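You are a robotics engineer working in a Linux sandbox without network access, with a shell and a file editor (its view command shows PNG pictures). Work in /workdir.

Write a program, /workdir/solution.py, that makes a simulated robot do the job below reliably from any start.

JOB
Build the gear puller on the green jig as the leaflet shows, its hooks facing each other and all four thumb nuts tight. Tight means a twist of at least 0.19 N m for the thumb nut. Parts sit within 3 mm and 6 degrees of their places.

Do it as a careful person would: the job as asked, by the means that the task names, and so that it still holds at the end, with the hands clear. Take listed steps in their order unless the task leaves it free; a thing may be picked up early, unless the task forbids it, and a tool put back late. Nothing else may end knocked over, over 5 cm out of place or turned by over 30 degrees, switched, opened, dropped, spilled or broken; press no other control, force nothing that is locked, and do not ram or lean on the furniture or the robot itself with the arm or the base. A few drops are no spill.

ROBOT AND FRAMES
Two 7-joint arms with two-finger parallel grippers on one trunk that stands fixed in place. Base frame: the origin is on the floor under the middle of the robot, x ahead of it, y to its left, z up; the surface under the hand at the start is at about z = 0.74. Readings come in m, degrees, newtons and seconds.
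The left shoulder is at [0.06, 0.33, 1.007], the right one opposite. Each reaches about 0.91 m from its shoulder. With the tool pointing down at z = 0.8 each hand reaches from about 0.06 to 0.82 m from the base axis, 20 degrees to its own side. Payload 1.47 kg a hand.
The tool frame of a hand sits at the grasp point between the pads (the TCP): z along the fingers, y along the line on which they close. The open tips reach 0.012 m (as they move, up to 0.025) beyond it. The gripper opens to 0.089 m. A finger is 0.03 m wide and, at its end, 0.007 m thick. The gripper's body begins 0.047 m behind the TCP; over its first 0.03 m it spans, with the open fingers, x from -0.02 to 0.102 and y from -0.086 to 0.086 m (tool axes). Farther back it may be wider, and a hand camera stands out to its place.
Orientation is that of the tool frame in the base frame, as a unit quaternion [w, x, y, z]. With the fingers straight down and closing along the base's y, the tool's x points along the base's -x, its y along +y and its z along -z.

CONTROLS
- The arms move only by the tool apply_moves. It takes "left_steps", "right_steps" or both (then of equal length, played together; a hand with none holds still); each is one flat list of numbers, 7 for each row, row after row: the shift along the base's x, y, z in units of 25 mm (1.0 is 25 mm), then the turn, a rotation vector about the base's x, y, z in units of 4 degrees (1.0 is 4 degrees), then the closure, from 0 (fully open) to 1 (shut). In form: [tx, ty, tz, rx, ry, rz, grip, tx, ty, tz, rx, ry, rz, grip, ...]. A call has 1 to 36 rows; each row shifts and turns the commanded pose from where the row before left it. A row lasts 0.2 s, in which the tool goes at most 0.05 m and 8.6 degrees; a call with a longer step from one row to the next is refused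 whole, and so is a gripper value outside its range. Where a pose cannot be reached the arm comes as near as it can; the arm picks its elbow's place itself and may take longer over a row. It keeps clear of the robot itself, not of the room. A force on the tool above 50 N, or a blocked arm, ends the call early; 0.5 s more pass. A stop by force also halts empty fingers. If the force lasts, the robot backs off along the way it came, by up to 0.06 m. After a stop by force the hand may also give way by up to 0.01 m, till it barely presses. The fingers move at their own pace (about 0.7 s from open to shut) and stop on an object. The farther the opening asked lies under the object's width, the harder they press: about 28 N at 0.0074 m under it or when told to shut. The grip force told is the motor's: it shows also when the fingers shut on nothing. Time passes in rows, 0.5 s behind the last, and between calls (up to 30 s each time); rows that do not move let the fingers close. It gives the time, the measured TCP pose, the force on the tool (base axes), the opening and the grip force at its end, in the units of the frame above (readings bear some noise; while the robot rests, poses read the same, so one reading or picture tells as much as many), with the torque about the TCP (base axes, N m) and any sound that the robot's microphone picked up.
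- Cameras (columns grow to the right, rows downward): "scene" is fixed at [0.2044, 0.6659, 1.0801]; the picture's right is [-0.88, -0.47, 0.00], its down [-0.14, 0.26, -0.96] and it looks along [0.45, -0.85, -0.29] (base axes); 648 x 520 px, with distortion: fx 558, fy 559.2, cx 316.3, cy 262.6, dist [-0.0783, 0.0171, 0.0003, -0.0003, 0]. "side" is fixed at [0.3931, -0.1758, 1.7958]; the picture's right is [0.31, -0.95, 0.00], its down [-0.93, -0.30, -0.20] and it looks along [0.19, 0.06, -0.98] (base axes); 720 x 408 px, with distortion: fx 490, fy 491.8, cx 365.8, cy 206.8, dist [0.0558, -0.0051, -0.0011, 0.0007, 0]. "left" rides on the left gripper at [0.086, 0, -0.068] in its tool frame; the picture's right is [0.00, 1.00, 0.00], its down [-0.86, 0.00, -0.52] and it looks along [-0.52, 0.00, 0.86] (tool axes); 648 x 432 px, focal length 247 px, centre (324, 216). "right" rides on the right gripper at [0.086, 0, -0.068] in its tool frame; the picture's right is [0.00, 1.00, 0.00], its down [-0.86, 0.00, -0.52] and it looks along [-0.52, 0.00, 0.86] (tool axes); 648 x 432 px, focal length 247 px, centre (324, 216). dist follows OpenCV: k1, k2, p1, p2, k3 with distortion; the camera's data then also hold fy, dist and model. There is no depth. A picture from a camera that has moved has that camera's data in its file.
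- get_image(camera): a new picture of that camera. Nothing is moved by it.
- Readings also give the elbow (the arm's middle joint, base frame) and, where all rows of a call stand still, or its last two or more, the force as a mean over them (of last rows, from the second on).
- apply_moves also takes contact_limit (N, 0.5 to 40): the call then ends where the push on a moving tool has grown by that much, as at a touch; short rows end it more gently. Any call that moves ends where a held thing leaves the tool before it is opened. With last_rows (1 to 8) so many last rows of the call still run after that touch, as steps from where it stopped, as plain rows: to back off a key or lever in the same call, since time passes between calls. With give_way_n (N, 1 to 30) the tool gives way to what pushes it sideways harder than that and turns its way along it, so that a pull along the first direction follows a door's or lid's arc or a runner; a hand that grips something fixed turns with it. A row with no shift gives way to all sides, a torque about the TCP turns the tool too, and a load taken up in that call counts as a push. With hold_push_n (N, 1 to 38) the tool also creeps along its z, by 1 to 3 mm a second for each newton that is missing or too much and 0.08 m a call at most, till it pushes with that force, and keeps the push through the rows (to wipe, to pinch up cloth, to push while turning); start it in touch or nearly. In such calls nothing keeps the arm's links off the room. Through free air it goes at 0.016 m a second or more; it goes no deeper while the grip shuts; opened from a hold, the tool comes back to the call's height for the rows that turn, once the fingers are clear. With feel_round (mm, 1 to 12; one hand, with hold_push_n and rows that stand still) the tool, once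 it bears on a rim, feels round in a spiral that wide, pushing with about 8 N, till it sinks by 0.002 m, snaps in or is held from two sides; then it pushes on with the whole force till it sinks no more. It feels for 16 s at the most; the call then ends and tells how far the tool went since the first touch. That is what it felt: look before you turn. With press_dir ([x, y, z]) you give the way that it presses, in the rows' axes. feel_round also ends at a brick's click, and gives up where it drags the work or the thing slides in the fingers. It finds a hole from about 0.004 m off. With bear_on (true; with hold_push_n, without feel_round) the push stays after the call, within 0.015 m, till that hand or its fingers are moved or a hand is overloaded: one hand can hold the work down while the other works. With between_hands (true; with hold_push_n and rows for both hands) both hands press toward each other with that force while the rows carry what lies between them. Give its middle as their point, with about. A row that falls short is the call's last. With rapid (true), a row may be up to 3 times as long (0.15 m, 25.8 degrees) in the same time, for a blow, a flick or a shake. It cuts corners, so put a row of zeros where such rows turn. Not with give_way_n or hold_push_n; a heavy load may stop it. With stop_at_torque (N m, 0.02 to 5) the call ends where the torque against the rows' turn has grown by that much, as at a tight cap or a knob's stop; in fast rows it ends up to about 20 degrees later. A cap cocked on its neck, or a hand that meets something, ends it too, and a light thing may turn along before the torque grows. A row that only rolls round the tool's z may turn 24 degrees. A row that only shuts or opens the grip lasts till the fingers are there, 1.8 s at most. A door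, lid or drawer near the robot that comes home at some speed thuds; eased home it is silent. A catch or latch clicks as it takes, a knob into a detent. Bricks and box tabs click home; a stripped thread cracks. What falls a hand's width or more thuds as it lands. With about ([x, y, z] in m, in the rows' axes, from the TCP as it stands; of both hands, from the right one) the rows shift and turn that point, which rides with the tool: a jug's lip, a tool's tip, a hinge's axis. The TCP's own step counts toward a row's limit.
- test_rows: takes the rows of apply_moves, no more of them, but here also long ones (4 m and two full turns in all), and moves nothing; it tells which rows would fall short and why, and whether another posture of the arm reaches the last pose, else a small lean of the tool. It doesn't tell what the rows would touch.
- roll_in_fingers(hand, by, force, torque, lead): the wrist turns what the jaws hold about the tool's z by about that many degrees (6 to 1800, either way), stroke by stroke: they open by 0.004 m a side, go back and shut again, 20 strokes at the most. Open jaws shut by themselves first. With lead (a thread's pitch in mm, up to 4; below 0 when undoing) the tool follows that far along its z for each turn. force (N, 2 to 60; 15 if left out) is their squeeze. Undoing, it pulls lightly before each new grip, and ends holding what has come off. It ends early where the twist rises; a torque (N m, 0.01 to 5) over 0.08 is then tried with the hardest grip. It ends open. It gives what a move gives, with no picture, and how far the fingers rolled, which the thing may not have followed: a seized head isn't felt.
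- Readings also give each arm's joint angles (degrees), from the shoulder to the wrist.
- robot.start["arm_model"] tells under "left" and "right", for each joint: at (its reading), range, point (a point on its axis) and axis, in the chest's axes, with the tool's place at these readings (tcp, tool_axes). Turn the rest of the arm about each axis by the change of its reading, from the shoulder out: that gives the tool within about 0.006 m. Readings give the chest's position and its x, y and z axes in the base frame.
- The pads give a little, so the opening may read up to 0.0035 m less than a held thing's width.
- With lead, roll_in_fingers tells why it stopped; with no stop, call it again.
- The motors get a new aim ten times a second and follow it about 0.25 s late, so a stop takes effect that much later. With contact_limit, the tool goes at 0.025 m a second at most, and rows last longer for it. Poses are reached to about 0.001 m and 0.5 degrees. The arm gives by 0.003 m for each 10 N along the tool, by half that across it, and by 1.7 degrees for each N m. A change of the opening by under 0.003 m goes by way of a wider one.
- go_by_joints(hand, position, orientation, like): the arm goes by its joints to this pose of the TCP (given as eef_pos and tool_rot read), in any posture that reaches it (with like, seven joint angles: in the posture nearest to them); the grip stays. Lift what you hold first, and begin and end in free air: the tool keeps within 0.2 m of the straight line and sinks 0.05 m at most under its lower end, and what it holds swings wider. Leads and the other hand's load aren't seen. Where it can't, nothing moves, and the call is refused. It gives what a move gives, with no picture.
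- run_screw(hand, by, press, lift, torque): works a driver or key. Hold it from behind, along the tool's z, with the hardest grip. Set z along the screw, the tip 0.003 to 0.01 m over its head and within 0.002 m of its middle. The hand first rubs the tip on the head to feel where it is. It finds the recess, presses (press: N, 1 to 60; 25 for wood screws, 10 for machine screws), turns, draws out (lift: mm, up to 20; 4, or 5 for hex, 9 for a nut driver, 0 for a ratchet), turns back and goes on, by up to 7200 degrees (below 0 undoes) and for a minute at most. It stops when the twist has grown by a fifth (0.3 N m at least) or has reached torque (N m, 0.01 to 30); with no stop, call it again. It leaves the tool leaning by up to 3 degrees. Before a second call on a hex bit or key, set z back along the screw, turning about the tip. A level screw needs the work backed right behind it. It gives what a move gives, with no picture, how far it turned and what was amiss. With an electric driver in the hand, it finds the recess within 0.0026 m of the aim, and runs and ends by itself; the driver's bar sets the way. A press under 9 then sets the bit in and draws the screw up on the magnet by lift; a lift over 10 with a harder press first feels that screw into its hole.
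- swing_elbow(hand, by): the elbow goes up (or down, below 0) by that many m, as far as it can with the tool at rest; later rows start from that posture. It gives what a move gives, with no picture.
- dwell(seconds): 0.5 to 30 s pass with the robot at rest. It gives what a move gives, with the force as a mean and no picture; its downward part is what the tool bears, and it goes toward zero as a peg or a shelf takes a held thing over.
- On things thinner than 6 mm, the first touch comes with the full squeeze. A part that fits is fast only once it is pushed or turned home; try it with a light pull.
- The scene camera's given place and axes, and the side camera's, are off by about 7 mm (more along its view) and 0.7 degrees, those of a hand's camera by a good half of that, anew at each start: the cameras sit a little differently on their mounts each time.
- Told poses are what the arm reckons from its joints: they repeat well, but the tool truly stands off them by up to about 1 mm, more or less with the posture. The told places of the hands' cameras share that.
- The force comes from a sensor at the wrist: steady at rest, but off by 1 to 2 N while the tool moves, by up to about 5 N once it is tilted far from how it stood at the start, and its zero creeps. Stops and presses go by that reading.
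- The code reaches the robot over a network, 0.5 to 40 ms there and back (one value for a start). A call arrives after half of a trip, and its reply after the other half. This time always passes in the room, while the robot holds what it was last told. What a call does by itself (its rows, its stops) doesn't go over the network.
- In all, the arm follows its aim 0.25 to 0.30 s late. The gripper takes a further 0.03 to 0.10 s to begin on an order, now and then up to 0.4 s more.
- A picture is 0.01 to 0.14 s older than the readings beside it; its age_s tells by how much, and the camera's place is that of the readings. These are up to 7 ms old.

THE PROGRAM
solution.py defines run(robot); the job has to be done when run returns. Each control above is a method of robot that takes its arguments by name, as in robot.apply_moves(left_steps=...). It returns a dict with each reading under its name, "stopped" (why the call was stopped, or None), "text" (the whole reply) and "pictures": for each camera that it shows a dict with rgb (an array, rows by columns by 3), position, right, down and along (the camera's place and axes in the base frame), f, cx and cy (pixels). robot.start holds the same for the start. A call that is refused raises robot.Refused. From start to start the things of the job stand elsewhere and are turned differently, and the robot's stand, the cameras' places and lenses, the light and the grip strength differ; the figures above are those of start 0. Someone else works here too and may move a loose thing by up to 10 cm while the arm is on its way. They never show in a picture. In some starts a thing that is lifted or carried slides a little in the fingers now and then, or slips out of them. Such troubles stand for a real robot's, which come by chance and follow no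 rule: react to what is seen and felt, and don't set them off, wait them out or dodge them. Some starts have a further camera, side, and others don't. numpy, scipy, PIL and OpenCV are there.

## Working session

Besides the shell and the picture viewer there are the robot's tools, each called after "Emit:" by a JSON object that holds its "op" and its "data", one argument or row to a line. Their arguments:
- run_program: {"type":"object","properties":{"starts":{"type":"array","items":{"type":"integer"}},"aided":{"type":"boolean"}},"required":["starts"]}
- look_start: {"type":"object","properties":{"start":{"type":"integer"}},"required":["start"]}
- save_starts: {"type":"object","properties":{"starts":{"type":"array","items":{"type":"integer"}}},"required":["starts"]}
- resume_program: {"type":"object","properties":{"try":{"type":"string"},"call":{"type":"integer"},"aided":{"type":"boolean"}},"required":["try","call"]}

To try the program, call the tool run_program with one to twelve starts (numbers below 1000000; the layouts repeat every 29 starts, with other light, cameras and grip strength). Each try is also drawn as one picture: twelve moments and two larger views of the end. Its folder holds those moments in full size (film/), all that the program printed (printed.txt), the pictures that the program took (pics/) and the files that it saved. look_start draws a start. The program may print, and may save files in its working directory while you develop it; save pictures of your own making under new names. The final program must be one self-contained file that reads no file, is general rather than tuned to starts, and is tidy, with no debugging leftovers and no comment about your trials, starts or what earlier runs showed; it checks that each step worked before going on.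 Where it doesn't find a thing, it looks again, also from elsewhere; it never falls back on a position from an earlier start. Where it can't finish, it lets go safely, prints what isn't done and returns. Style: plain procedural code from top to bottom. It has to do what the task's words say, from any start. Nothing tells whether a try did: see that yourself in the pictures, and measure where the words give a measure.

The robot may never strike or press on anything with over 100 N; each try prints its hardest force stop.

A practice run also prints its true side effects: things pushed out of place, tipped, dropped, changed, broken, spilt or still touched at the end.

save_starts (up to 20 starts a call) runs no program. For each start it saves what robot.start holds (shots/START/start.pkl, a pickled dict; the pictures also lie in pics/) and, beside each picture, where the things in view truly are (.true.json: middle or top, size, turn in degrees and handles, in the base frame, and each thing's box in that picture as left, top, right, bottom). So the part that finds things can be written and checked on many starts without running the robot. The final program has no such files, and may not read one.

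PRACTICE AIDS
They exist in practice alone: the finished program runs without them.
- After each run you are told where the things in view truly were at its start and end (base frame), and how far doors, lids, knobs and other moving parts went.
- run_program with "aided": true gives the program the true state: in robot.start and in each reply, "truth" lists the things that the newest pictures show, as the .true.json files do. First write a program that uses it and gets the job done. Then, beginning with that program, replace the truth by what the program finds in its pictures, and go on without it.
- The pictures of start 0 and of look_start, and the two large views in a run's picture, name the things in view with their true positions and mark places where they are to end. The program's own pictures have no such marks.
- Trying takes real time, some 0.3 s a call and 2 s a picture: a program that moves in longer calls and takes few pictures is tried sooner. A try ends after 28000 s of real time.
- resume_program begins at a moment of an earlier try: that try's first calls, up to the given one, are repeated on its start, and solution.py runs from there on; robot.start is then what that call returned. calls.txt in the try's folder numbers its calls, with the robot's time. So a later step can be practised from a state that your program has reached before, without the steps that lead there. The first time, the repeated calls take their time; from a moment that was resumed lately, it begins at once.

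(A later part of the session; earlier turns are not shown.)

```bash
cd /workdir && cat src/a_geometry.py src/b_shapes.py
```

```text
from functools import lru_cache
from itertools import product

import cv2
import numpy as np
from scipy import fft
from scipy.spatial import ConvexHull
from scipy.spatial.transform import Rotation

MM = 0.001
UP = np.array([0.0, 0.0, 1.0])


# ---------------------------------------------------------------- poses (4 x 4 matrices)

def pose(at=(0, 0, 0), turn=(0, 0, 0)):
    """A pose from a place and a rotation vector in degrees."""
    out = np.eye(4)
    out[:3, :3] = cv2.Rodrigues(np.radians(np.array(turn, float)))[0]
    out[:3, 3] = at
    return out


def flat(x, y, z, yaw=0.0):
    return pose((x, y, z), (0, 0, yaw))


def inverse(frame):
    out = np.eye(4)
    out[:3, :3] = frame[:3, :3].T
    out[:3, 3] = -frame[:3, :3].T @ frame[:3, 3]
    return out


def apply(frame, points):
    return np.asarray(points) @ frame[:3, :3].T + frame[:3, 3]


def shifted(frame, by):
    out = frame.copy()
    out[:3, 3] += by
    return out


def turn_between(start, end):
    """The rotation vector (degrees, outer axes) that turns one pose into another."""
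    return Rotation.from_matrix(end[:3, :3] @ start[:3, :3].T).as_rotvec(degrees=True)


def azimuth(vector):
    return np.degrees(np.arctan2(vector[1], vector[0]))


def wrapped(angle, period=360):
    return (angle + period / 2) % period - period / 2


def length(vector):
    return np.linalg.norm(vector)


def unit(vector):
    return vector / np.linalg.norm(vector, axis=-1, keepdims=True)


def raised(frame, by):
    return shifted(frame, UP * by)


def swung(frame, point, angle):
    """A pose turned about the upright through a point."""
    return pose(point, UP * angle) @ pose(-point) @ frame


# ---------------------------------------------------------------- shapes, given in mm

def arc(radius, x=0.0, y=0.0, count=24, start=0.0, span=None):
    steps = np.arange(count) * (360 / count if span is None else span / (count - 1))
    angles = np.radians(start + steps)
    return np.column_stack([x + radius * np.cos(angles), y + radius * np.sin(angles)])


def oblong(x0, x1, y0, y1):
    return np.array([[x0, y0], [x1, y0], [x1, y1], [x0, y1]], float)


def at_height(outline, z):
    return np.column_stack([outline, np.full(len(outline), z)])


def prism(outline, z0, z1):
    return np.vstack([at_height(outline, z0), at_height(outline, z1)])


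def solid_shape(pieces):
    """Convex pieces as their faces' planes and their corners."""
    planes = [np.unique(ConvexHull(piece).equations.round(5), axis=0) * [1, 1, 1, MM] for piece in pieces]
    return {"solids": planes, "pieces": [piece * MM for piece in pieces], "corners": np.vstack(pieces) * MM}


def make_shape(pieces, holes=(), spacing=1.5):
    """Convex pieces and the rims of holes, as solids and as points along their edges.

    Each edge point has its direction and the normals of the two faces that meet there.
    """
    edges, shape = [], solid_shape(pieces)
    for number, piece in enumerate(pieces):
        hull = ConvexHull(piece)
        for face, (corners, beside) in enumerate(zip(hull.simplices, hull.neighbors)):
            for k, other in enumerate(beside):
                first, second = hull.equations[face, :3], hull.equations[other, :3]
                if other > face and first @ second < 0.9999:
                    edges.append((piece[corners[k - 1]], piece[corners[k - 2]], first, second, number))
    for outline, z, normal in holes:
        rim = at_height(outline, z)
        for a, b in zip(rim, np.roll(rim, -1, axis=0)):
            edges.append((a, b, normal * UP, unit(np.cross(UP, b - a)), -1))
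    rows = []
    for a, b, first, second, number in edges:
        count = max(1, round(length(b - a) / spacing))
        for share in (np.arange(count) + 0.5) / count:
            rows.append([*(a + share * (b - a)), *unit(b - a), *first, *second, length(b - a) / count, number])
    rows = np.array(rows)
    for number, solid in enumerate(shape["solids"]):
        covered = (rows[:, :3] * MM @ solid[:, :3].T + solid[:, 3]).max(axis=1) < 0.1 * MM
        rows = rows[~covered | (rows[:, 13] == number) | (rows[:, 13] < 0)]
    return {"points": rows[:, :3] * MM, "along": rows[:, 3:6], "first": rows[:, 6:9], "second": rows[:, 9:12],
            "weight": rows[:, 12] / spacing, **shape}


def placed_shape(shape, frame):
    """The same shape, given in a frame in which it has this pose."""
    return {"weight": shape["weight"], "solids": [solid @ inverse(frame) for solid in shape["solids"]],
            "pieces": [apply(frame, piece) for piece in shape["pieces"]],
            **{key: apply(frame, shape[key]) for key in ("points", "corners")},
            **{key: shape[key] @ frame[:3, :3].T for key in ("along", "first", "second")}}


# ---------------------------------------------------------------- the parts, the jig and the gripper

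TABLE = 0.74
JIG_TOP = 0.752
FAR_POCKET, NEAR_POCKET = np.array([64.5, 32.0]), np.array([15.0, 56.0])
BOLT_HEAD, BOLT_LENGTH, STRAP_THICK, LEG_THICK, NUT_HEIGHT = 5.3, 39.3, 4.0, 16.0, 15.0
RAIL_TOP = 0.755
LEAFLET_WIDTH, LEAFLET_SLOPE = 0.43, 2.7
THREAD_PITCH = 1.25


def across_x(radius, x, z):
    return np.column_stack([np.full(16, x), arc(radius, count=16) + [0, z]])


def leg_shape(hook):
    """A leg with its eye at the origin, its shank along -x and its hook towards hook * y."""
    shank = np.vstack([arc(9.3, count=17, start=-100, span=200), [[-12, 8.1], [-85, 5.3], [-85, -5.3], [-12, -8.1]]])
    foot = np.array([[-85, 5.3], [-92.2, 19.3], [-94.6, 19.0], [-96.6, -1.8], [-91.6, -5.4], [-85, -5.3]])
    return make_shape([prism(outline * [1, hook], 0.4, 15.5) for outline in (shank, foot)], [(arc(5.1, count=16), 16, 1)])


def jig_shape():
    pieces, holes = [prism(oblong(-86, 86, -84, 84), -12, 0)], []
    for side in (1, -1):
        pieces.append(prism(oblong(-56, -44, side * 40, side * 76), 0, 4))
        for y in (45.7, 70.3):
            pieces.append(np.vstack([at_height(arc(3, -50, side * y, 12), 4), at_height(arc(2, -50, side * y, 12), 14)]))
        for x, y in (FAR_POCKET, NEAR_POCKET):
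            holes.append((arc(8.78, x, side * y, 6, 30), 0, 1))
    return make_shape(pieces, holes, 2.0)


STRAP_OUTLINE = np.vstack([arc(10, 27.5, 0, 13, -90, 180), arc(10, -27.5, 0, 13, 90, 180)])
YOKE_OUTLINE = np.vstack([arc(9.8, 0, 32, 13, 5, 170), [[-13, 9.5], [-13, -9.5]],
                          arc(9.8, 0, -32, 13, 185, 170), [[13, -9.5], [13, 9.5]]])
SHAPES = {
    "bolt": make_shape([prism(arc(7.3, count=6), 0, BOLT_HEAD),
                        np.vstack([prism(arc(3.95, count=20), BOLT_HEAD, 37.3), at_height(arc(2.95, count=20), BOLT_LENGTH)])]),
    "nut": make_shape([prism(arc(11.5, count=32), 3.9, NUT_HEIGHT), prism(arc(8.6), 0, 3.9)],
                      [(arc(4.2, count=16), NUT_HEIGHT, 1), (arc(4.2, count=16), 0, -1)]),
    "strap": make_shape([prism(STRAP_OUTLINE, 0.5, 3.5)], [(arc(4.9, x, 0, 16), 3.5, 1) for x in (27.5, -27.5)]),
    "yoke": make_shape([prism(YOKE_OUTLINE, 0.4, 15.5),
                        np.vstack([across_x(0.5, -68, 8), across_x(5.2, -58, 8), across_x(5.2, 52.2, 8)]),
                        prism(oblong(52.2, 65.7, -6.6, 6.6), 1.4, 14.6)],
                       [(arc(5.1, 0, y, 16), 16, 1) for y in (32, -32)]),
    "left leg": leg_shape(-1),
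    "right leg": leg_shape(1),
    "jig": jig_shape(),
    "rest": make_shape([prism(oblong(-100, 100, -25, 25), 0, 5)] + [prism(oblong(-100, 100, y, y + 8), 5, 14.4) for y in (-20, 12)]),
}

# Ways in which a part may lie after a fall: the part's pose over the middle of its spot on the floor.
FALLEN = {"lying bolt": pose((-0.020, 0, 0.0069), (0, 94.5, 0)) @ flat(0, 0, 0, 30),
          "lying nut": pose((-0.0095, 0, 0.0116), (0, 90, 0)),
          "upturned nut": pose((0, 0, NUT_HEIGHT * MM), (0, 180, 0))}
SHAPES.update({kind: placed_shape(SHAPES[kind.split()[-1]], frame) for kind, frame in FALLEN.items()})

MOUNT = pose((0.0862, 0, -0.0676))
MOUNT[:3, :3] = np.transpose([[0, 1, 0], [-0.85587, 0, -0.5172], [-0.5172, 0, 0.85587]])
WIDE_OPEN = 0.0889


def tip_reach(opening):
    """How far the fingertips reach beyond the TCP at this opening."""
    return np.sqrt(0.055 ** 2 - (opening / 2 - 0.009) ** 2) - 0.030


def finger_pieces(opening):
    """The fingers, their links and the palm as convex pieces, in mm in the tool's frame."""
    pad, tip = opening / 2 / MM, tip_reach(opening) / MM
    pieces = [prism(oblong(-38, 38, -60, 60), -140, -51)]
    for side in (1, -1):
        pieces.append(prism(oblong(-15.5, 15.5, side * pad, side * (pad + 7)), tip - 38, tip))
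        pieces.append(prism(oblong(-8, 8, side * (pad + 1), side * (pad + 14.5)), tip - 42, tip - 14))
        pieces.append(np.vstack([at_height(oblong(-16, 16, side * (pad + 1), side * (pad + 15)), tip - 40),
                                 at_height(oblong(-16, 16, side * (pad + 3), side * (pad + 29)), tip - 58),
                                 at_height(oblong(-20, 20, side * 10, side * 58), -75)]))
    return pieces
```

```bash
cd /workdir && cat src/e_arm.py src/f_plan.py
```

```text
# ---------------------------------------------------------------- moving the arms

HANDS = ("right", "left")
SIDE = {"left": 1, "right": -1}
SHOULDER = {"left": np.array([0.06, 0.33, 1.007]), "right": np.array([0.06, -0.33, 1.007])}
UPPER_ARM, FOREARM, HAND_LENGTH, WRIST_OFFSET = 0.2977, 0.3512, 0.247, 0.076
BODY_POINTS = np.array(list(product((-45, 115), (-45, 45), (-48, -100)))) * MM


def pointing(side, tilt=0.0, lean=0.0):
    """A tool that points down, its camera towards the azimuth side, its fingers tilted that way and leaning across."""
    return pose(turn=(0, 0, side)) @ pose(turn=(0, -tilt, 0)) @ pose(turn=(180 + lean, 0, 0))


def reach(hand, tools):
    """For tool poses: the arm's length that is to spare (m) and the roll of the wrist (degrees)."""
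    way, x, z = tools[..., :3, 3] - SHOULDER[hand], tools[..., :3, 0], tools[..., :3, 2]
    out = unit(way - (way * z).sum(axis=-1, keepdims=True) * z)
    spare = UPPER_ARM + FOREARM - np.linalg.norm(way - HAND_LENGTH * z - WRIST_OFFSET * out, axis=-1)
    return spare, np.degrees(np.arctan2((np.cross(out, x) * z).sum(axis=-1), (out * x).sum(axis=-1)))


def posture(hand, tool):
    """The joint angles that reach a pose with the elbow up and the hand in the plane of the arm."""
    way, z = tool[:3, 3] - SHOULDER[hand], tool[:3, 2]
    out = unit(way - (way @ z) * z)
    normal, wrist = np.cross(out, z), way - HAND_LENGTH * z - WRIST_OFFSET * out
    span = min(length(wrist), UPPER_ARM + FOREARM - 1e-6)
    rise = np.degrees(np.arccos((UPPER_ARM ** 2 + span ** 2 - FOREARM ** 2) / (2 * UPPER_ARM * span))) + 10.16
    fall = np.degrees(np.arccos((FOREARM ** 2 + span ** 2 - UPPER_ARM ** 2) / (2 * FOREARM * span))) + 12.75
    upper, fore = (apply(pose(turn=-angle * normal), unit(wrist)) for angle in (rise, -fall))
    axes = Rotation.from_matrix(np.column_stack([np.cross(normal, upper), normal, upper]))
    first, second, third = axes.as_euler("ZYZ", degrees=True)
    if abs(third) > 90:
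        first, second, third = wrapped(first + 180), -second, wrapped(third + 180)
    bend = np.degrees(np.arctan2(np.cross(fore, z) @ normal, fore @ z))
    sign = -SIDE[hand]
    return np.array([sign * first, second, sign * third, rise + fall, 0, bend, sign * reach(hand, tool)[1]])


def tool_of(job, hand):
    w, x, y, z = job["reading"][hand + "_tool_rot"]
    return pose(job["reading"][hand + "_eef_pos"], Rotation.from_quat([x, y, z, w]).as_rotvec(degrees=True))


def opening_of(job, hand):
    return job["reading"][hand + "_opening"]


def send(job, hand, poses, **options):
    """Leads the arm's aim through the poses, one to a row. Gives why the arm stopped early, or None."""
    for first in range(0, len(poses), 36):
        steps = []
        for target in poses[first:first + 36]:
            aim, job["aim"][hand] = job["aim"][hand], target
            steps += [*(target - aim)[:3, 3] / 0.025, *turn_between(aim, target) / 4, job["grip"][hand]]
        job["reading"] = job["robot"].apply_moves(**{hand + "_steps": np.round(steps, 6).tolist()}, **options)
        log_reply(job, hand, "rows %d %s" % (len(steps) // 7, options or ""))  #DBG
        stopped = job["reading"]["stopped"] or ("out of reach" if "out of reach" in job["reading"]["text"] else None)
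        if stopped:
            job["aim"][hand] = tool_of(job, hand)
            return stopped
    return None


def way_between(hand, start, end, step):
    """Poses on the straight line to the end, turning the way that keeps the wrist within its range."""
    def split(tool):
        swing = Rotation.align_vectors([tool[:3, 2]], [-UP])[0].as_rotvec(degrees=True)
        side = azimuth(pose(turn=-swing)[:3, :3] @ tool[:3, 0])
        return np.r_[tool[:3, 3], swing, wrapped(side - azimuth(tool[:3, 3] - SHOULDER[hand]))]

    def poses_at(shares):
        return [pose(row[:3], row[3:6]) @ pointing(row[6] + azimuth(row[:3] - SHOULDER[hand]))
                for row in first + np.outer(shares, last - first)]

    first, last, shares = split(start), split(end), np.linspace(0, 1, 25)
    poses = poses_at(shares)
    rows = np.cumsum([0] + [max(length((b - a)[:3, 3]) / step, length(turn_between(a, b)) / 7.5) for a, b in zip(poses, poses[1:])])
    return poses_at(np.interp(np.linspace(0, rows[-1], int(rows[-1]) + 2)[1:], rows, shares))


def glide(job, hand, *targets, step=0.03):
    """Moves through free air. What the tool misses its target by is partly made up for in the next move."""
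    poses = [job["aim"][hand]]
    for target in targets:
        poses += way_between(hand, poses[-1], target, step)
    stopped = send(job, hand, poses[1:])
    aim, tool = job["aim"][hand], tool_of(job, hand)
    miss, turn = (tool - aim)[:3, 3], turn_between(aim, tool)
    log(job, "   . miss", hand[0], miss / MM, turn, "spare", reach(hand, aim)[0] / MM)  #DBG
    share = 1.0 if length(miss) > 2 * MM or length(turn) > 1.5 else 0.25
    job["aim"][hand] = shifted(pose(aim[:3, 3], turn * share) @ pose(-aim[:3, 3]) @ aim, miss * share)
    return stopped


def move(job, hand, *targets, step=0.03):
    """Moves through the targets. If the arm is stuck on the way, it goes up and over by its joints."""
    stopped = glide(job, hand, *targets, step=step)
    if stopped and "left the tool" not in stopped:
        log(job, "STUCK", stopped, job["reading"]["text"][-300:].replace("\n", " "))  #DBG
        glide(job, hand, risen(hand, job["aim"][hand], 0.05), drawn_in(job, hand, job["aim"][hand], 0.93))
        straighten_arm(job, hand, drawn_in(job, hand, targets[-1], 0.93))
        stopped = glide(job, hand, risen(hand, targets[-1], 0.04), targets[-1])
        if stopped and "left the tool" not in stopped:
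            raise RuntimeError(f"the {hand} arm didn't get to its place: {stopped}")


def lower(job, hand, target, step, limit):
    """Goes straight down to the target, or until the tool meets something. Gives how high above it the tool ends."""
    height = (job["aim"][hand] - target)[2, 3]
    if length(turn_between(job["aim"][hand], target)) > 3 or length((job["aim"][hand] - target)[:2, 3]) > 0.005:
        glide(job, hand, raised(target, height))
    poses = [raised(target, rise) for rise in np.linspace(height, 0, int(abs(height) / step) + 2)[1:]]
    if send(job, hand, poses, contact_limit=limit):
        job["aim"][hand] = raised(target, (tool_of(job, hand) - target)[2, 3])
    return (tool_of(job, hand) - target)[2, 3]


def risen(hand, tool, by):
    """The tool straight above its place: by so much, or as far as the arm reaches."""
    while by > 0 and reach(hand, raised(tool, by))[0] < 0.002:
        by -= 0.002
    return raised(tool, max(by, 0.0))


def lift(job, hand, by):
    glide(job, hand, risen(hand, job["aim"][hand], by), step=0.012)


def set_opening(job, hand, opening):
    job["grip"][hand] = float(np.clip(1 - opening / WIDE_OPEN, 0, 1))


def work_fingers(job, hand, opening):
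    set_opening(job, hand, opening)
    send(job, hand, [job["aim"][hand]])


def straighten_arm(job, hand, tool):
    """Goes to a pose in free air by the joints, into the plain posture, if the arm can."""
    x, y, z, w = Rotation.from_matrix(tool[:3, :3]).as_quat().tolist()
    try:
        job["reading"] = job["robot"].go_by_joints(hand=hand, position=tool[:3, 3].tolist(), orientation=[w, x, y, z],
                                                   like=posture(hand, tool).tolist())
        job["aim"][hand] = tool_of(job, hand) if job["reading"]["stopped"] else tool
        log_reply(job, hand, "joints")  #DBG
    except job["robot"].Refused:
        log(job, "REFUSED joints", show(tool))  #DBG
        glide(job, hand, tool)


def parking(hand):
    return shifted(pointing(30 * SIDE[hand]), (0.36, 0.50 * SIDE[hand], 1.05))


def is_parked(job, hand):
    return length((job["aim"][hand] - parking(hand))[:3, 3]) < 0.02


def drawn_in(job, hand, tool, height):
    """The tool at this height or above, drawn towards its shoulder until it is in easy reach and clear of the leaflet."""
    tool = raised(tool, max(0.0, height - tool[2, 3]))
    back = unit((SHOULDER[hand] - tool[:3, 3]) * [1, 1, 0]) * 0.005
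    for _ in range(80):
        ahead, _, up = apply(inverse(job["leaflet"]) @ tool, BODY_POINTS).T
        if reach(hand, tool)[0] > 0.004 and (ahead < up / LEAFLET_SLOPE - 0.025).all():
            break
        tool = shifted(tool, back)
    return tool


def crossing(job, hand, target, height):
    """The poses by which the tool goes up, over everything on the table, and to above the target."""
    start = job["aim"][hand]
    if length((target - start)[:2, 3]) < 0.012 and length(turn_between(start, target)) < 12:
        return []
    ends = [risen(hand, tool, min(height - tool[2, 3], 0.06)) for tool in (start, target)]
    return [ends[0], drawn_in(job, hand, start, height), drawn_in(job, hand, target, height), ends[1]]


def park(job, hand):
    if not is_parked(job, hand):
        move(job, hand, *crossing(job, hand, parking(hand), 0.95)[:2], parking(hand), step=0.045)


def travel(job, hand, target):
    """Takes the empty hand to a pose, with the other hand out of the way."""
    for other in HANDS:
        if other != hand:
            park(job, other)
    way = crossing(job, hand, target, 0.89)
    if way:
        move(job, hand, *way[:3], step=0.045)
        if np.abs(job["reading"][hand + "_joint angles"] - posture(hand, way[2])).max() > 15:
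            straighten_arm(job, hand, way[2])
    move(job, hand, *way[3:], target)


def take_picture(job, hand):
    shot = job["robot"].get_image(camera=hand)
    job["truth"] = shot.get("truth")  #DBG
    shot = shot["pictures"][hand]
    picture = {"rgb": shot["rgb"], "smooth": cv2.GaussianBlur(shot["rgb"].astype(np.float32), (0, 0), 0.6),
               "f": shot["f"], "centre": np.array([shot["cx"], shot["cy"]]) - 0.5,
               "tool": tool_of(job, hand), "opening": opening_of(job, hand)}
    set_mount(picture, job["mount"][hand])
    log_picture(job, hand, picture)  #DBG
    return picture


# ---------------------------------------------------------------- choosing grasps

MAP_CORNER, MAP_SIZE = np.array([0.1, -0.75]), (1000, 1500)
MARGINS = (1, 2, 4)
SYMMETRY = {"bolt": 60, "nut": 15, "strap": 180}


def box_points(x, y, z, spacing):
    """Points over the faces of a box that is given by its three ranges in mm."""
    axes = [np.linspace(low, high, int(np.ceil(abs(high - low) / spacing)) + 1) for low, high in (x, y, z)]
    points = np.stack(np.meshgrid(*axes), axis=-1).reshape(-1, 3)
    return points[(points == [x[0], y[0], z[0]]).any(axis=1) | (points == [x[1], y[1], z[1]]).any(axis=1)] * MM


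@lru_cache(None)
def gripper_points(opening):
    pad, tip = opening / 2 / MM, tip_reach(opening) / MM
    finger = np.vstack([box_points((-15.5, 15.5), (pad, pad + 7), (tip - 36, tip), 7),
                        box_points((-8, 8), (pad + 8, pad + 14.5), (tip - 36, tip - 14), 9),
                        box_points((-17, 17), (pad, pad + 34), (-50, tip - 44), 18)])
    return np.vstack([finger, finger * [1, -1, 1], box_points((-42, 112), (-45, 45), (-100, -48), 30)])


def relief(job, things):
    """Maps in mm cells of how high things stand, grown sideways by each of the margins."""
    heights = np.full(MAP_SIZE, TABLE - MM, np.float32)
    tops = [apply(thing["pose"], piece) for thing in things for piece in SHAPES[thing["kind"]]["pieces"]]
    for rise in np.arange(0, 0.3, 0.01):
        band = oblong(rise / LEAFLET_SLOPE - 0.012, 0.16, -LEAFLET_WIDTH / 2 - 0.025, LEAFLET_WIDTH / 2 + 0.025)
        tops.append(apply(job["leaflet"], at_height(band, rise + 0.01)))
    for top in sorted(tops, key=lambda corners: corners[:, 2].max()):
        cells = ((top[:, :2] - MAP_CORNER) / MM * 16)[:, ::-1].astype(np.int32)
        cv2.fillConvexPoly(heights, cv2.convexHull(cells), float(top[:, 2].max()), shift=4)
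    return [cv2.dilate(heights, cv2.getStructuringElement(cv2.MORPH_ELLIPSE, (2 * m + 1, 2 * m + 1))) for m in MARGINS]


def crowding(maps, tool, points):
    """The cost of how near the points of a tool come to things: 0 with room to spare, infinite in collision."""
    points = apply(tool, points)
    cells = tuple(np.clip(((points[:, :2] - MAP_CORNER) / MM).round().astype(int), 0, np.array(MAP_SIZE) - 1).T)
    for heights, cost in zip(maps[::-1], (0, 4, 14)):
        if (points[:, 2] > heights[cells]).all():
            return cost
    return np.inf


def grasp_family(site, sides, width, touch, lows, tilts, slides=(0,), leans=(0,), cost=0.0, lasting=True):
    """Grasps round a site of a part (all in mm and degrees, in the part's frame).

    The pads meet the part on the patch touch = (half its length, lowest z, highest z). A low is the height of
    the lowest fingertip; a slide moves the fingers towards the camera's side. A lasting grasp is fit for seating
    a part, or for setting up one that has fallen; the others only serve to move it to a better place.
    """
    half, bottom, top = touch
    patch = np.array([[x, 0, z] for x in np.linspace(-half, half, 7) for z in np.linspace(bottom, top, 7)])
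    tip, grasps = tip_reach(width * MM) / MM, []
    corners = prism(oblong(-15.5, 15.5, -width / 2 - 7, width / 2 + 7), tip, tip)
    for low, tilt, slide, lean in product(lows, tilts, slides, leans):
        tool = pointing(0, tilt, lean)
        tool = shifted(tool, (slide, 0, (bottom + top) / 2))
        tool = shifted(tool, tool[:3, 2] * (low - apply(tool, corners)[:, 2].min()) / tool[2, 2])
        x, _, z = apply(inverse(tool), patch).T
        covered = ((np.abs(x) < 15) & (z < tip - 0.3) & (z > tip - 36)).mean()
        if covered > 0.12:
            tool[:3, 3] *= MM
            price = cost + 0.25 * abs(tilt) + 2.0 * abs(lean) + 0.4 * abs(slide) + 15 * (1 - covered)
            grasps += [{"tool": flat(site[0] * MM, site[1] * MM, 0, side) @ tool, "width": width * MM, "cost": price,
                        "low": low * MM, "side": side, "lasting": lasting and lean == 0} for side in sides]
    return grasps


ALL_ROUND = range(0, 360, 15)
LEG_GRASPS = [grasp for x, width, cost in ((-41, 15, 0), (-34, 15.5, 2), (-27, 16, 8), (-52, 14, 4), (-63, 13, 12)) for side in (0, 180)
              for grasp in grasp_family((x, 0), [side], width, (14, 1, 15), (2, 12.6), range(0, 31, 6),
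                                        leans=(0, 4, -4, 8, -8, 16, -16, 24, -24), cost=cost + side / 60, lasting=cost < 10)]
GRASPS = {
    "bolt": grasp_family((0, 0), ALL_ROUND, 8, (0, 24, 37), (21,), (0, 6, 12), (0, 5, -5))
    + grasp_family((0, 0), ALL_ROUND, 8, (0, 22, 37), (16,), range(18, 43, 6), (0, 5, -5)),
    "nut": grasp_family((0, 0), ALL_ROUND, 23.5, (0, 4.5, 14.5), (3.5,), (0,))
    + grasp_family((0, 0), ALL_ROUND, 23.5, (0, 4.5, 14.5), (2.5,), (12,), cost=45)
    + grasp_family((0, 0), ALL_ROUND, 23.5, (0, 4.5, 14.5), (1.5,), range(0, 37, 6), (0, 5, 9, -5, -9), lasting=False),
    "strap": grasp_family((0, 0), (0, 180), 20, (14, 0.7, 3.3), (0.2,), (0, 2, 4))
    + grasp_family((0, 0), (90, 270), 75, (0, 0.7, 3.3), (0.2, -4, -8), range(0, 25, 4), (0, 6), cost=10, lasting=False),
    "yoke": [grasp for x in (33, -33, -40) for side in (0, 180)
             for grasp in grasp_family((x, 0), [side], 11, (14, 7, 9), (1.5,), range(0, 37, 6), leans=(0, 6, -6, 12, -12),
                                       cost=abs(x) - 33 + (0 if (x > 0) == (side > 0) else 5))]
    + [grasp for y, side in ((-26, 90), (26, 270))
       for grasp in grasp_family((0, y), [side], 22.5, (14, 1, 15), (2,), range(0, 43, 6), leans=(0, 8, -8), cost=10, lasting=False)],
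    "left leg": LEG_GRASPS,
    "right leg": LEG_GRASPS,
    "lying bolt": grasp_family((6, 0), [0], 8, (10, 4.5, 5.5), (1,), [-32], [-9.5])
    + grasp_family((4, 0), (0, 180), 8, (12, 4.5, 5.5), (1,), range(0, 31, 6), leans=(0, 10, -10), lasting=False),
    "lying nut": grasp_family((0, 0), [0], 23.5, (5, 11, 12), (1,), [-32], [2])
    + grasp_family((0, 0), (0, 180), 23.5, (5, 11, 12), (2,), range(0, 37, 6), leans=(0, 15, -15), lasting=False),
    "upturned nut": grasp_family((0, 0), ALL_ROUND, 23.5, (0, 0.5, 10.5), (1,), [-32], [-5])
    + grasp_family((0, 0), ALL_ROUND, 23.5, (0, 0.5, 10.5), (1.5,), range(0, 37, 6), (0, 5, -5), lasting=False),
}
# What a fallen part becomes when a lasting grasp turns it over, and the pose of that in the fallen part's frame.
SET_UP = {"lying bolt": ("bolt", FALLEN["lying bolt"]), "lying nut": ("nut", FALLEN["lying nut"]),
          "upturned nut": ("lying nut", FALLEN["upturned nut"] @ inverse(FALLEN["lying nut"]))}


def tool_cost(maps, hand, tool, points):
    """The cost of working at this tool pose, from the arm's reach and the room round the fingers."""
    spare, roll = reach(hand, np.array([tool, raised(tool, 0.055)]))
    if spare.min() < 0.002 or spare.max() > 0.36 or np.abs(roll).max() > 162:
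        return np.inf
    return crowding(maps, tool, points) + max(0.0, 0.012 - spare.min()) * 300 + abs(roll[0]) / 90


def best_gap(maps, hand, tool, width):
    """The cost of a tool pose with the fingers apart for a part of this width, and the opening that suits it."""
    cost = tool_cost(maps, hand, tool, gripper_points(round(width + 0.012, 4)))
    if cost < 4:
        return cost, width + 0.012
    return min((cost, width + 0.012), (tool_cost(maps, hand, tool, gripper_points(round(width + 0.005, 4))) + 3, width + 0.005))


def best_seating(maps, hand, kind, seat, held, width):
    """The cheapest of the like ways to put a held part on its seat: cost, the part's pose, opening to let go."""
    ways = []
    for turn in range(0, 360, SYMMETRY.get(kind, 360)):
        place = seat @ flat(0, 0, 0, turn)
        cost, opening = best_gap(maps, hand, place @ inverse(held), width)
        ways.append((cost, turn, place, opening))
    cost, _, place, opening = min(ways, key=lambda way: way[:2])
    return cost, place, opening


def best_grasp(maps, part, prices):
    """The cheapest grasp on a part. The prices, by (hand, number of grasp), tell what comes after each."""
    best, grasps = {"cost": np.inf}, GRASPS[part["kind"]]
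    for (hand, number), price in sorted(prices.items(), key=lambda item: item[1]):
        if price >= best["cost"]:
            break
        grasp = grasps[number]
        cost, opening = best_gap(maps, hand, part["pose"] @ grasp["tool"], grasp["width"])
        if price + cost < best["cost"]:
            best = {"cost": price + cost, "hand": hand, "grasp": grasp, "opening": opening, "part": part}
    return best


def grasp_prices(maps, kind, seat):
    """The cost of each lasting grasp, by (hand, number of grasp). With a seat, the cost of putting it there is added."""
    prices = {}
    for hand, (number, grasp) in product(HANDS, enumerate(GRASPS[kind])):
        if grasp["lasting"]:
            cost = 0 if kind in FALLEN else best_seating(maps, hand, kind, seat, inverse(grasp["tool"]), grasp["width"])[0]
            if cost < np.inf:
                prices[hand, number] = cost + grasp["cost"]
    return prices


def plan_fetch(job, parts, seat):
    """Which of the parts to take next and how: with a lasting grasp if that is good, or else by way of the table."""
    maps, kind = relief(job, everything(job)), parts[0]["kind"]
    direct = {key: price + 3 * is_parked(job, key[0]) for key, price in grasp_prices(maps, kind, seat).items()}
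    by_table = {(hand, number): grasp["cost"] + 25 + min(direct.values(), default=np.inf) + 3 * is_parked(job, hand)
                for hand, (number, grasp) in product(HANDS, enumerate(GRASPS[kind]))}
    plans = [{**best_grasp(maps, part, offer), "direct": offer is direct} for part in parts for offer in (direct, by_table)]
    return min(plans, key=lambda plan: plan["cost"] + (10 * plan["part"].get("moves", 0) if "part" in plan and not plan["direct"] else 0))


def plan_put_down(job, hold, seat):
    """A free place on the table where a held part can be left and then taken with a lasting grasp."""
    part, hand, jig = hold["part"], hold["hand"], job["jig"]["pose"]
    maps, corners = relief(job, everything(job)), SHAPES[part["kind"]]["corners"]
    prices = grasp_prices(maps, part["kind"], seat)
    taken = np.vstack([apply(thing["pose"], SHAPES[thing["kind"]]["points"][::5]) for thing in everything(job)])[:, :2]
    middle = (corners.max(axis=0) + corners.min(axis=0)) / 2 * [1, 1, 0]
    room = np.linalg.norm(corners[:, :2] - middle[:2], axis=1).max() + 0.04
    spots = [jig[:2, 3] + (x, y) for x in np.arange(-0.26, -0.11, 0.02) for y in np.arange(-0.28, 0.29, 0.02)]
    spots.sort(key=lambda spot: max(0.0, room - np.linalg.norm(taken - spot, axis=1).min()) * 10 + length(spot - jig[:2, 3]))
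    best = (np.inf, None, None)
    for rank, (x, y) in enumerate(spots[:120:4]):
        if best[0] < 2 * rank + min(prices.values(), default=0) + 4:
            break
        for yaw in range(0, 360, 30):
            place = flat(x, y, TABLE, yaw) @ pose(-middle)
            cost, opening = best_gap(maps, hand, tool_to_leave(hold, place), hold["width"])
            cost += 2 * rank + length(turn_between(job["aim"][hand] @ hold["held"], place)) / 90
            if cost < best[0]:
                cost += min(best_grasp(maps, {**part, "pose": place}, prices)["cost"], 200)
                best = min(best, (cost, place, opening), key=lambda item: item[0])
    return best[1:]


def tool_to_leave(hold, place):
    """The tool's pose that leaves a held part at a place on the table, a little above it if the fingers reach lower."""
    tool = place @ inverse(hold["held"])
    return raised(tool, max(0.0, TABLE + 0.2 * MM - apply(tool, gripper_points(hold["width"]))[:, 2].min()))


def everything(job):
    return [job["jig"]] + job["fixtures"] + job["seated"] + job["loose"]
```

```bash
cd /workdir && cat src/g_stock.py src/h_handle.py
```

```text
# ---------------------------------------------------------------- taking stock

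NEEDED = {"yoke": 1, "left leg": 1, "right leg": 1, "nut": 4, "strap": 4, "bolt": 4}
LEAST_SCORE = {"yoke": 0.45, "leg": 0.45, "nut": 0.48, "strap": 0.42, "bolt": 0.4}
FIRST_SPOTS = np.array([(0.42, 0.33), (0.58, 0.33), (0.74, 0.33), (0.74, 0.11), (0.58, 0.11), (0.42, 0.11)])
OTHER_SPOTS = np.array([(0.35, 0.22), (0.5, 0.4), (0.66, 0.4), (0.84, 0.38), (0.84, 0.2), (0.66, 0.22), (0.5, 0.22),
                        (0.35, 0.04), (0.5, 0.04), (0.66, 0.04), (0.8, 0.04)])


def look_over(job, hand, spots, height):
    """Pictures of each of the spots from above, with the fingers wide open."""
    pictures = []
    for x, y in spots:
        eye = min(x, 0.74)
        tool = pointing(0, 28 + np.degrees(np.arctan2(x - eye, height - TABLE)))
        set_opening(job, hand, WIDE_OPEN)
        travel(job, hand, drawn_in(job, hand, shifted(tool, (eye, y, height) - apply(tool, MOUNT[:3, 3])), 0))
        pictures.append(take_picture(job, hand))
    return pictures


def look_all_over(job, spots, height):
    return [picture for hand in HANDS for picture in look_over(job, hand, spots * [1, SIDE[hand]], height)]


def survey(job):
    """Looks over the whole table with both hands, and learns how their cameras sit."""
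    pictures = []
    for hand in HANDS:
        straighten_arm(job, hand, parking(hand))
    for hand in HANDS:
        own = look_over(job, hand, FIRST_SPOTS * [1, SIDE[hand]], 1.02)
        job["mount"][hand], found = camera_mount(own)
        log(job, "mount", hand, found, (inverse(MOUNT) @ job["mount"][hand])[:3, 3] / MM)  #DBG
        for picture in own:
            set_mount(picture, job["mount"][hand])
        pictures += own
    return pictures


def middle_of(thing):
    corners = SHAPES[thing["kind"]]["corners"]
    return apply(thing["pose"], (corners.max(axis=0) + corners.min(axis=0)) / 2)


def overlaps(thing, other):
    """Whether a good part of a thing lies within the other's outline, seen from above."""
    points = apply(thing["pose"], SHAPES[thing["kind"]]["points"][::7])[:, :2].astype(np.float32)
    hulls = [cv2.convexHull(apply(other["pose"], piece)[:, :2].astype(np.float32)) for piece in SHAPES[other["kind"]]["pieces"]]
    return np.mean([max(cv2.pointPolygonTest(hull, point, True) for hull in hulls) > -MM for point in points]) > 0.3


def upright(kind):
    return family(kind) if kind in FALLEN else kind


def lacking(job, kind):
    return NEEDED[kind] - sum(upright(part["kind"]) == kind for part in job["seated"] + job["loose"])


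def is_plausible(job, thing):
    """Whether something that looks like a part stands on what is really there, and isn't a known thing or a drawing."""
    behind, across, _ = apply(inverse(job["leaflet"]), middle_of(thing))
    floors = [JIG_TOP] if overlaps(thing, job["jig"]) else [TABLE] + [RAIL_TOP] * (not job["fixtures"])
    if any(overlaps(thing, rest) for rest in job["fixtures"]):
        floors = [RAIL_TOP]
    return (thing["pose"][2, 3] in floors and (behind < 0 or abs(across) > LEAFLET_WIDTH / 2)
            and not any(overlaps(thing, other) for other in job["seated"] + job["loose"]))


def add_parts(job, pictures, window, kinds, floors):
    """Adds to the loose parts the best that the pictures show of these kinds, as far as such parts are lacking."""
    things = [thing for kind, floor in product(kinds, floors)
              for thing in search(pictures, window, kind, floor, 3 * NEEDED[upright(kind)] + 2)]
    for thing in things:
        thing["score"] -= 0.08 * sum(other["kind"] == thing["kind"] and overlaps(thing, other) for other in job["mistakes"])
    for thing in sorted(things, key=lambda thing: -thing["score"]):
        if lacking(job, upright(thing["kind"])) and thing["score"] > LEAST_SCORE[family(thing["kind"])] and is_plausible(job, thing):
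            job["loose"].append(thing)
            log(job, "found", thing["kind"], thing["score"], show(thing["pose"]))  #DBG
        elif thing["score"] > 0.35 and len(floors) > 1:  #DBG
            log(job, "   not", thing["kind"], thing["score"], show(thing["pose"]))  #DBG


def work_place(job, near=None):
    """The window of the table round the jig where its parts may be, or the part of that near a place."""
    x, y, _ = job["jig"]["pose"][:3, 3]
    low, high = np.array([0.23, y - 0.475]), np.array([x + 0.38, y + 0.47])
    if near is not None:
        low, high = np.maximum(low, np.minimum(near, high) - 0.17), np.minimum(high, np.maximum(near, low) + 0.17)
    return low[0], high[0], low[1], high[1]


def look_for(job, kind, near=None):
    """Searches for lacking parts of a kind, however they lie: near a place first, then all over the table."""
    kinds, floors = [other for other in LOOKS if upright(other) == kind], (TABLE, JIG_TOP, RAIL_TOP)
    if near is not None:
        log(job, "LOOK NEAR", kind, near)  #DBG
        spots = near + np.array([(-0.07, 0), (0.03, 0.06), (0.03, -0.06)])
        add_parts(job, look_over(job, "left" if near[1] > 0 else "right", spots, 0.97), work_place(job, near), kinds, floors)
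    for spots, height in ((FIRST_SPOTS, 1.02), (OTHER_SPOTS, 0.97)):
        if lacking(job, kind):
            log(job, "LOOK ALL OVER", kind)  #DBG
            add_parts(job, look_all_over(job, spots, height), work_place(job), kinds, floors)


def take_stock(job):
    """Finds the jig, the leaflet, the parts and the straps' rest. Gives whether the jig is there."""
    pictures = survey(job)
    for again in (False, True):
        if again:
            pictures = look_all_over(job, OTHER_SPOTS, 1.02)
        jigs = [jig for jig in search(pictures, (0.3, 0.9, -0.45, 0.45), "jig", JIG_TOP, 2) if jig["score"] > 0.45]
        if jigs:
            break
    else:
        return False
    job["jig"] = max(jigs, key=lambda jig: jig["score"])
    job["leaflet"] = leaflet_foot(pictures, job["jig"]["pose"])
    log(job, "jig", job["jig"]["score"], show(job["jig"]["pose"]), "leaflet", show(job["leaflet"]))  #DBG
    for kinds in (["yoke"], ["left leg", "right leg"], ["nut"], ["strap"], ["bolt"]):
        add_parts(job, pictures, work_place(job), kinds, [RAIL_TOP if "strap" in kinds else TABLE])
    for kind in NEEDED:
        look_for(job, kind)
    straps = np.array([part["pose"][:3, 3] for part in job["loose"] if part["pose"][2, 3] == RAIL_TOP])
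    if len(straps) > 1:
        along = np.linalg.svd(straps - straps.mean(axis=0))[2][0]
        job["fixtures"] = [{"kind": "rest", "pose": flat(*straps.mean(axis=0)[:2], TABLE, azimuth(along))}]
    return True


# ---------------------------------------------------------------- picking up and putting down

TURNED_OVER = {"left leg": "right leg", "right leg": "left leg", "nut": "upturned nut", "upturned nut": "nut"}


def neighbours(job, thing):
    return [(SHAPES[other["kind"]], other["pose"]) for other in everything(job)
            if other is not thing and length(middle_of(other) - middle_of(thing)) < 0.15]


def forget(job, part):
    job["loose"] = [other for other in job["loose"] if other is not part]


def check_place(job, picture, part):
    """Fits a loose part anew. Gives whether it lies as was thought; if it isn't there at all, it is searched for."""
    kind, old, others = part["kind"], part["pose"], neighbours(job, part)
    place, found = max((fit_resting([picture], kind, old @ flat(0, 0, 0, more), (7, 4, 2, 1.5), others)
                        for more in LOOKS[kind].get("close", [0])), key=lambda item: item[1])
    other_way = fit_resting([picture], TURNED_OVER[kind], place, (3, 1.5), others)[1] if kind in TURNED_OVER else 0
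    log(job, "check", kind, found, other_way, show(place), "was", show(old), view=(kind, place))  #DBG
    if max(found, other_way) < 0.36:
        forget(job, part)
        job["mistakes"].append(part)
        look_for(job, upright(kind), middle_of(part)[:2])
        return False
    part["pose"] = place
    if other_way > found + 0.04:
        part["kind"] = TURNED_OVER[kind]
    return part["kind"] == kind and length(middle_of(part) - middle_of({"kind": kind, "pose": old})) < 4 * MM


def is_held(job, hold):
    return "left the tool" not in (job["reading"]["stopped"] or "") and opening_of(job, hold["hand"]) > hold["width"] - 5 * MM


def has_slid(job, picture, hold):
    """Looks whether the held part has slid or turned between the pads, and if so takes note of its new pose."""
    pads, kind = pose((0, 0, tip_reach(hold["width"]) - 0.006)), hold["part"]["kind"]

    def fit_from(start, spread, spans):
        def moved(values):
            return pads @ pose(start[:3] + values[:3], start[3:] + values[3:]) @ inverse(pads) @ hold["held"]

        term = (picture, SHAPES[kind], lambda v: inverse(picture["mount"]) @ moved(v), [picture["fingers"]])
        values, found, _ = fit([term], spread, spans)
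        return moved(values), found[0]

    _, before = fit_from(np.zeros(6), (0.3 * MM, 0.2 * MM, 0.3 * MM, 0.4, 0.4, 0.4), (2, 1.5))
    held, found = max((fit_from(np.array([0, 0, drop * MM, 0, pitch, 0]), (3 * MM, 0.4 * MM, 3 * MM, 2, 6, 2), (7, 4, 2, 1.5))
                       for drop, pitch in product((0, 6), (0, 12, -12))), key=lambda item: item[1])
    shown = visible_edges(picture, SHAPES[kind], inverse(picture["mount"]) @ held, [picture["fingers"]])
    new, old = (to_pixels(picture, apply(inverse(picture["mount"]) @ frame, SHAPES[kind]["points"][shown])) for frame in (held, hold["held"]))
    shift = np.percentile(np.linalg.norm(new - old, axis=1), 75) if len(shown) else 0
    slid = found > before + 0.15 and shift > 4
    log(job, "SLID" if slid else "held", kind, before, found, shift, show(held), "was", show(hold["held"]), "op", opening_of(job, hold["hand"]) / MM, view=(kind, picture["tool"] @ held))  #DBG
    if slid:
        hold["held"] = held
    return slid


def pick(job, plan):
    """Takes a part as planned and lifts it. Gives the hold, or None if the fingers didn't get it."""
    part, hand, grasp = plan["part"], plan["hand"], plan["grasp"]
    log(job, "PICK", part["kind"], hand, plan["direct"], plan["cost"], show(part["pose"] @ grasp["tool"]), plan["opening"])  #DBG
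    hover = max(0.04, TABLE + 0.056 - part["pose"][2, 3] - max(grasp["low"], 0))
    set_opening(job, hand, max(plan["opening"], 0.06))
    planned = part["pose"] @ grasp["tool"]
    travel(job, hand, raised(planned, hover))
    if not check_place(job, take_picture(job, hand), part):
        return None
    tool = part["pose"] @ grasp["tool"]
    if part["kind"] == "bolt":
        tool = swung(tool, part["pose"][:3, 3], turn_between(tool, planned)[2])
    work_fingers(job, hand, plan["opening"])
    feel_floor = 0 < grasp["low"] < MM
    clear = lower(job, hand, raised(tool, 0.004 * feel_floor), 0.005, 5) < 2 * MM
    if clear and feel_floor:
        floor = lower(job, hand, raised(tool, -0.005), 0.0007, 2) - 0.005
        log(job, "touch", floor / MM)  #DBG
        send(job, hand, [raised(tool, np.clip(floor, -0.002, 0.002) + 0.0008)])
    if clear:
        work_fingers(job, hand, 0)
    if not clear or not -2.5 * MM < opening_of(job, hand) - grasp["width"] < (2.5 if grasp["lasting"] else 5) * MM:
        log(job, "MISSED", clear, opening_of(job, hand))  #DBG
        let_go(job, hand, plan["opening"], hover)
        part["misses"] = part.get("misses", 0) + 1
        return None
    forget(job, part)
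    x, _, z = (inverse(tool_of(job, hand)) @ tool)[:3, 3]
    hold = {"part": dict(part), "hand": hand, "width": grasp["width"], "held": pose((x, 0, z)) @ inverse(tool) @ part["pose"]}
    lift(job, hand, hover)
    if is_held(job, hold):
        has_slid(job, take_picture(job, hand), hold)
    return hold


def carry(job, hold, target):
    """Takes a held part over everything on the table until the tool is at the target. Gives whether it is still held."""
    hand, corners = hold["hand"], SHAPES[hold["part"]["kind"]]["corners"]
    hanging = max(tool[2, 3] - apply(tool @ hold["held"], corners)[:, 2].min() for tool in (job["aim"][hand], target))
    if is_held(job, hold):
        move(job, hand, *crossing(job, hand, target, TABLE + 0.06 + hanging), target)
    return is_held(job, hold)


def let_go(job, hand, opening, rise=0.04):
    work_fingers(job, hand, opening)
    lift(job, hand, rise)


def put_down(job, hold, seat):
    """Leaves a held part on the table where it is easy to take again. Gives whether it got there."""
    hand, part = hold["hand"], hold["part"]
    for _ in range(3):
        place, opening = plan_put_down(job, hold, seat)
        log(job, "PUT DOWN", part["kind"], show(place))  #DBG
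        if not carry(job, hold, raised(tool_to_leave(hold, place), 0.03)):
            return False
        if not has_slid(job, take_picture(job, hand), hold):
            break
    tool = tool_to_leave(hold, place)
    if lower(job, hand, raised(tool, 0.004), 0.004, 5) < 2 * MM and is_held(job, hold):
        lower(job, hand, raised(tool, -0.004), 0.001, 2)
    log(job, "touch", (tool_of(job, hand) - tool)[2, 3] / MM)  #DBG
    let_go(job, hand, opening)
    job["loose"].append({"kind": part["kind"], "pose": place, "moves": part.get("moves", 0) + 1})
    return True
```

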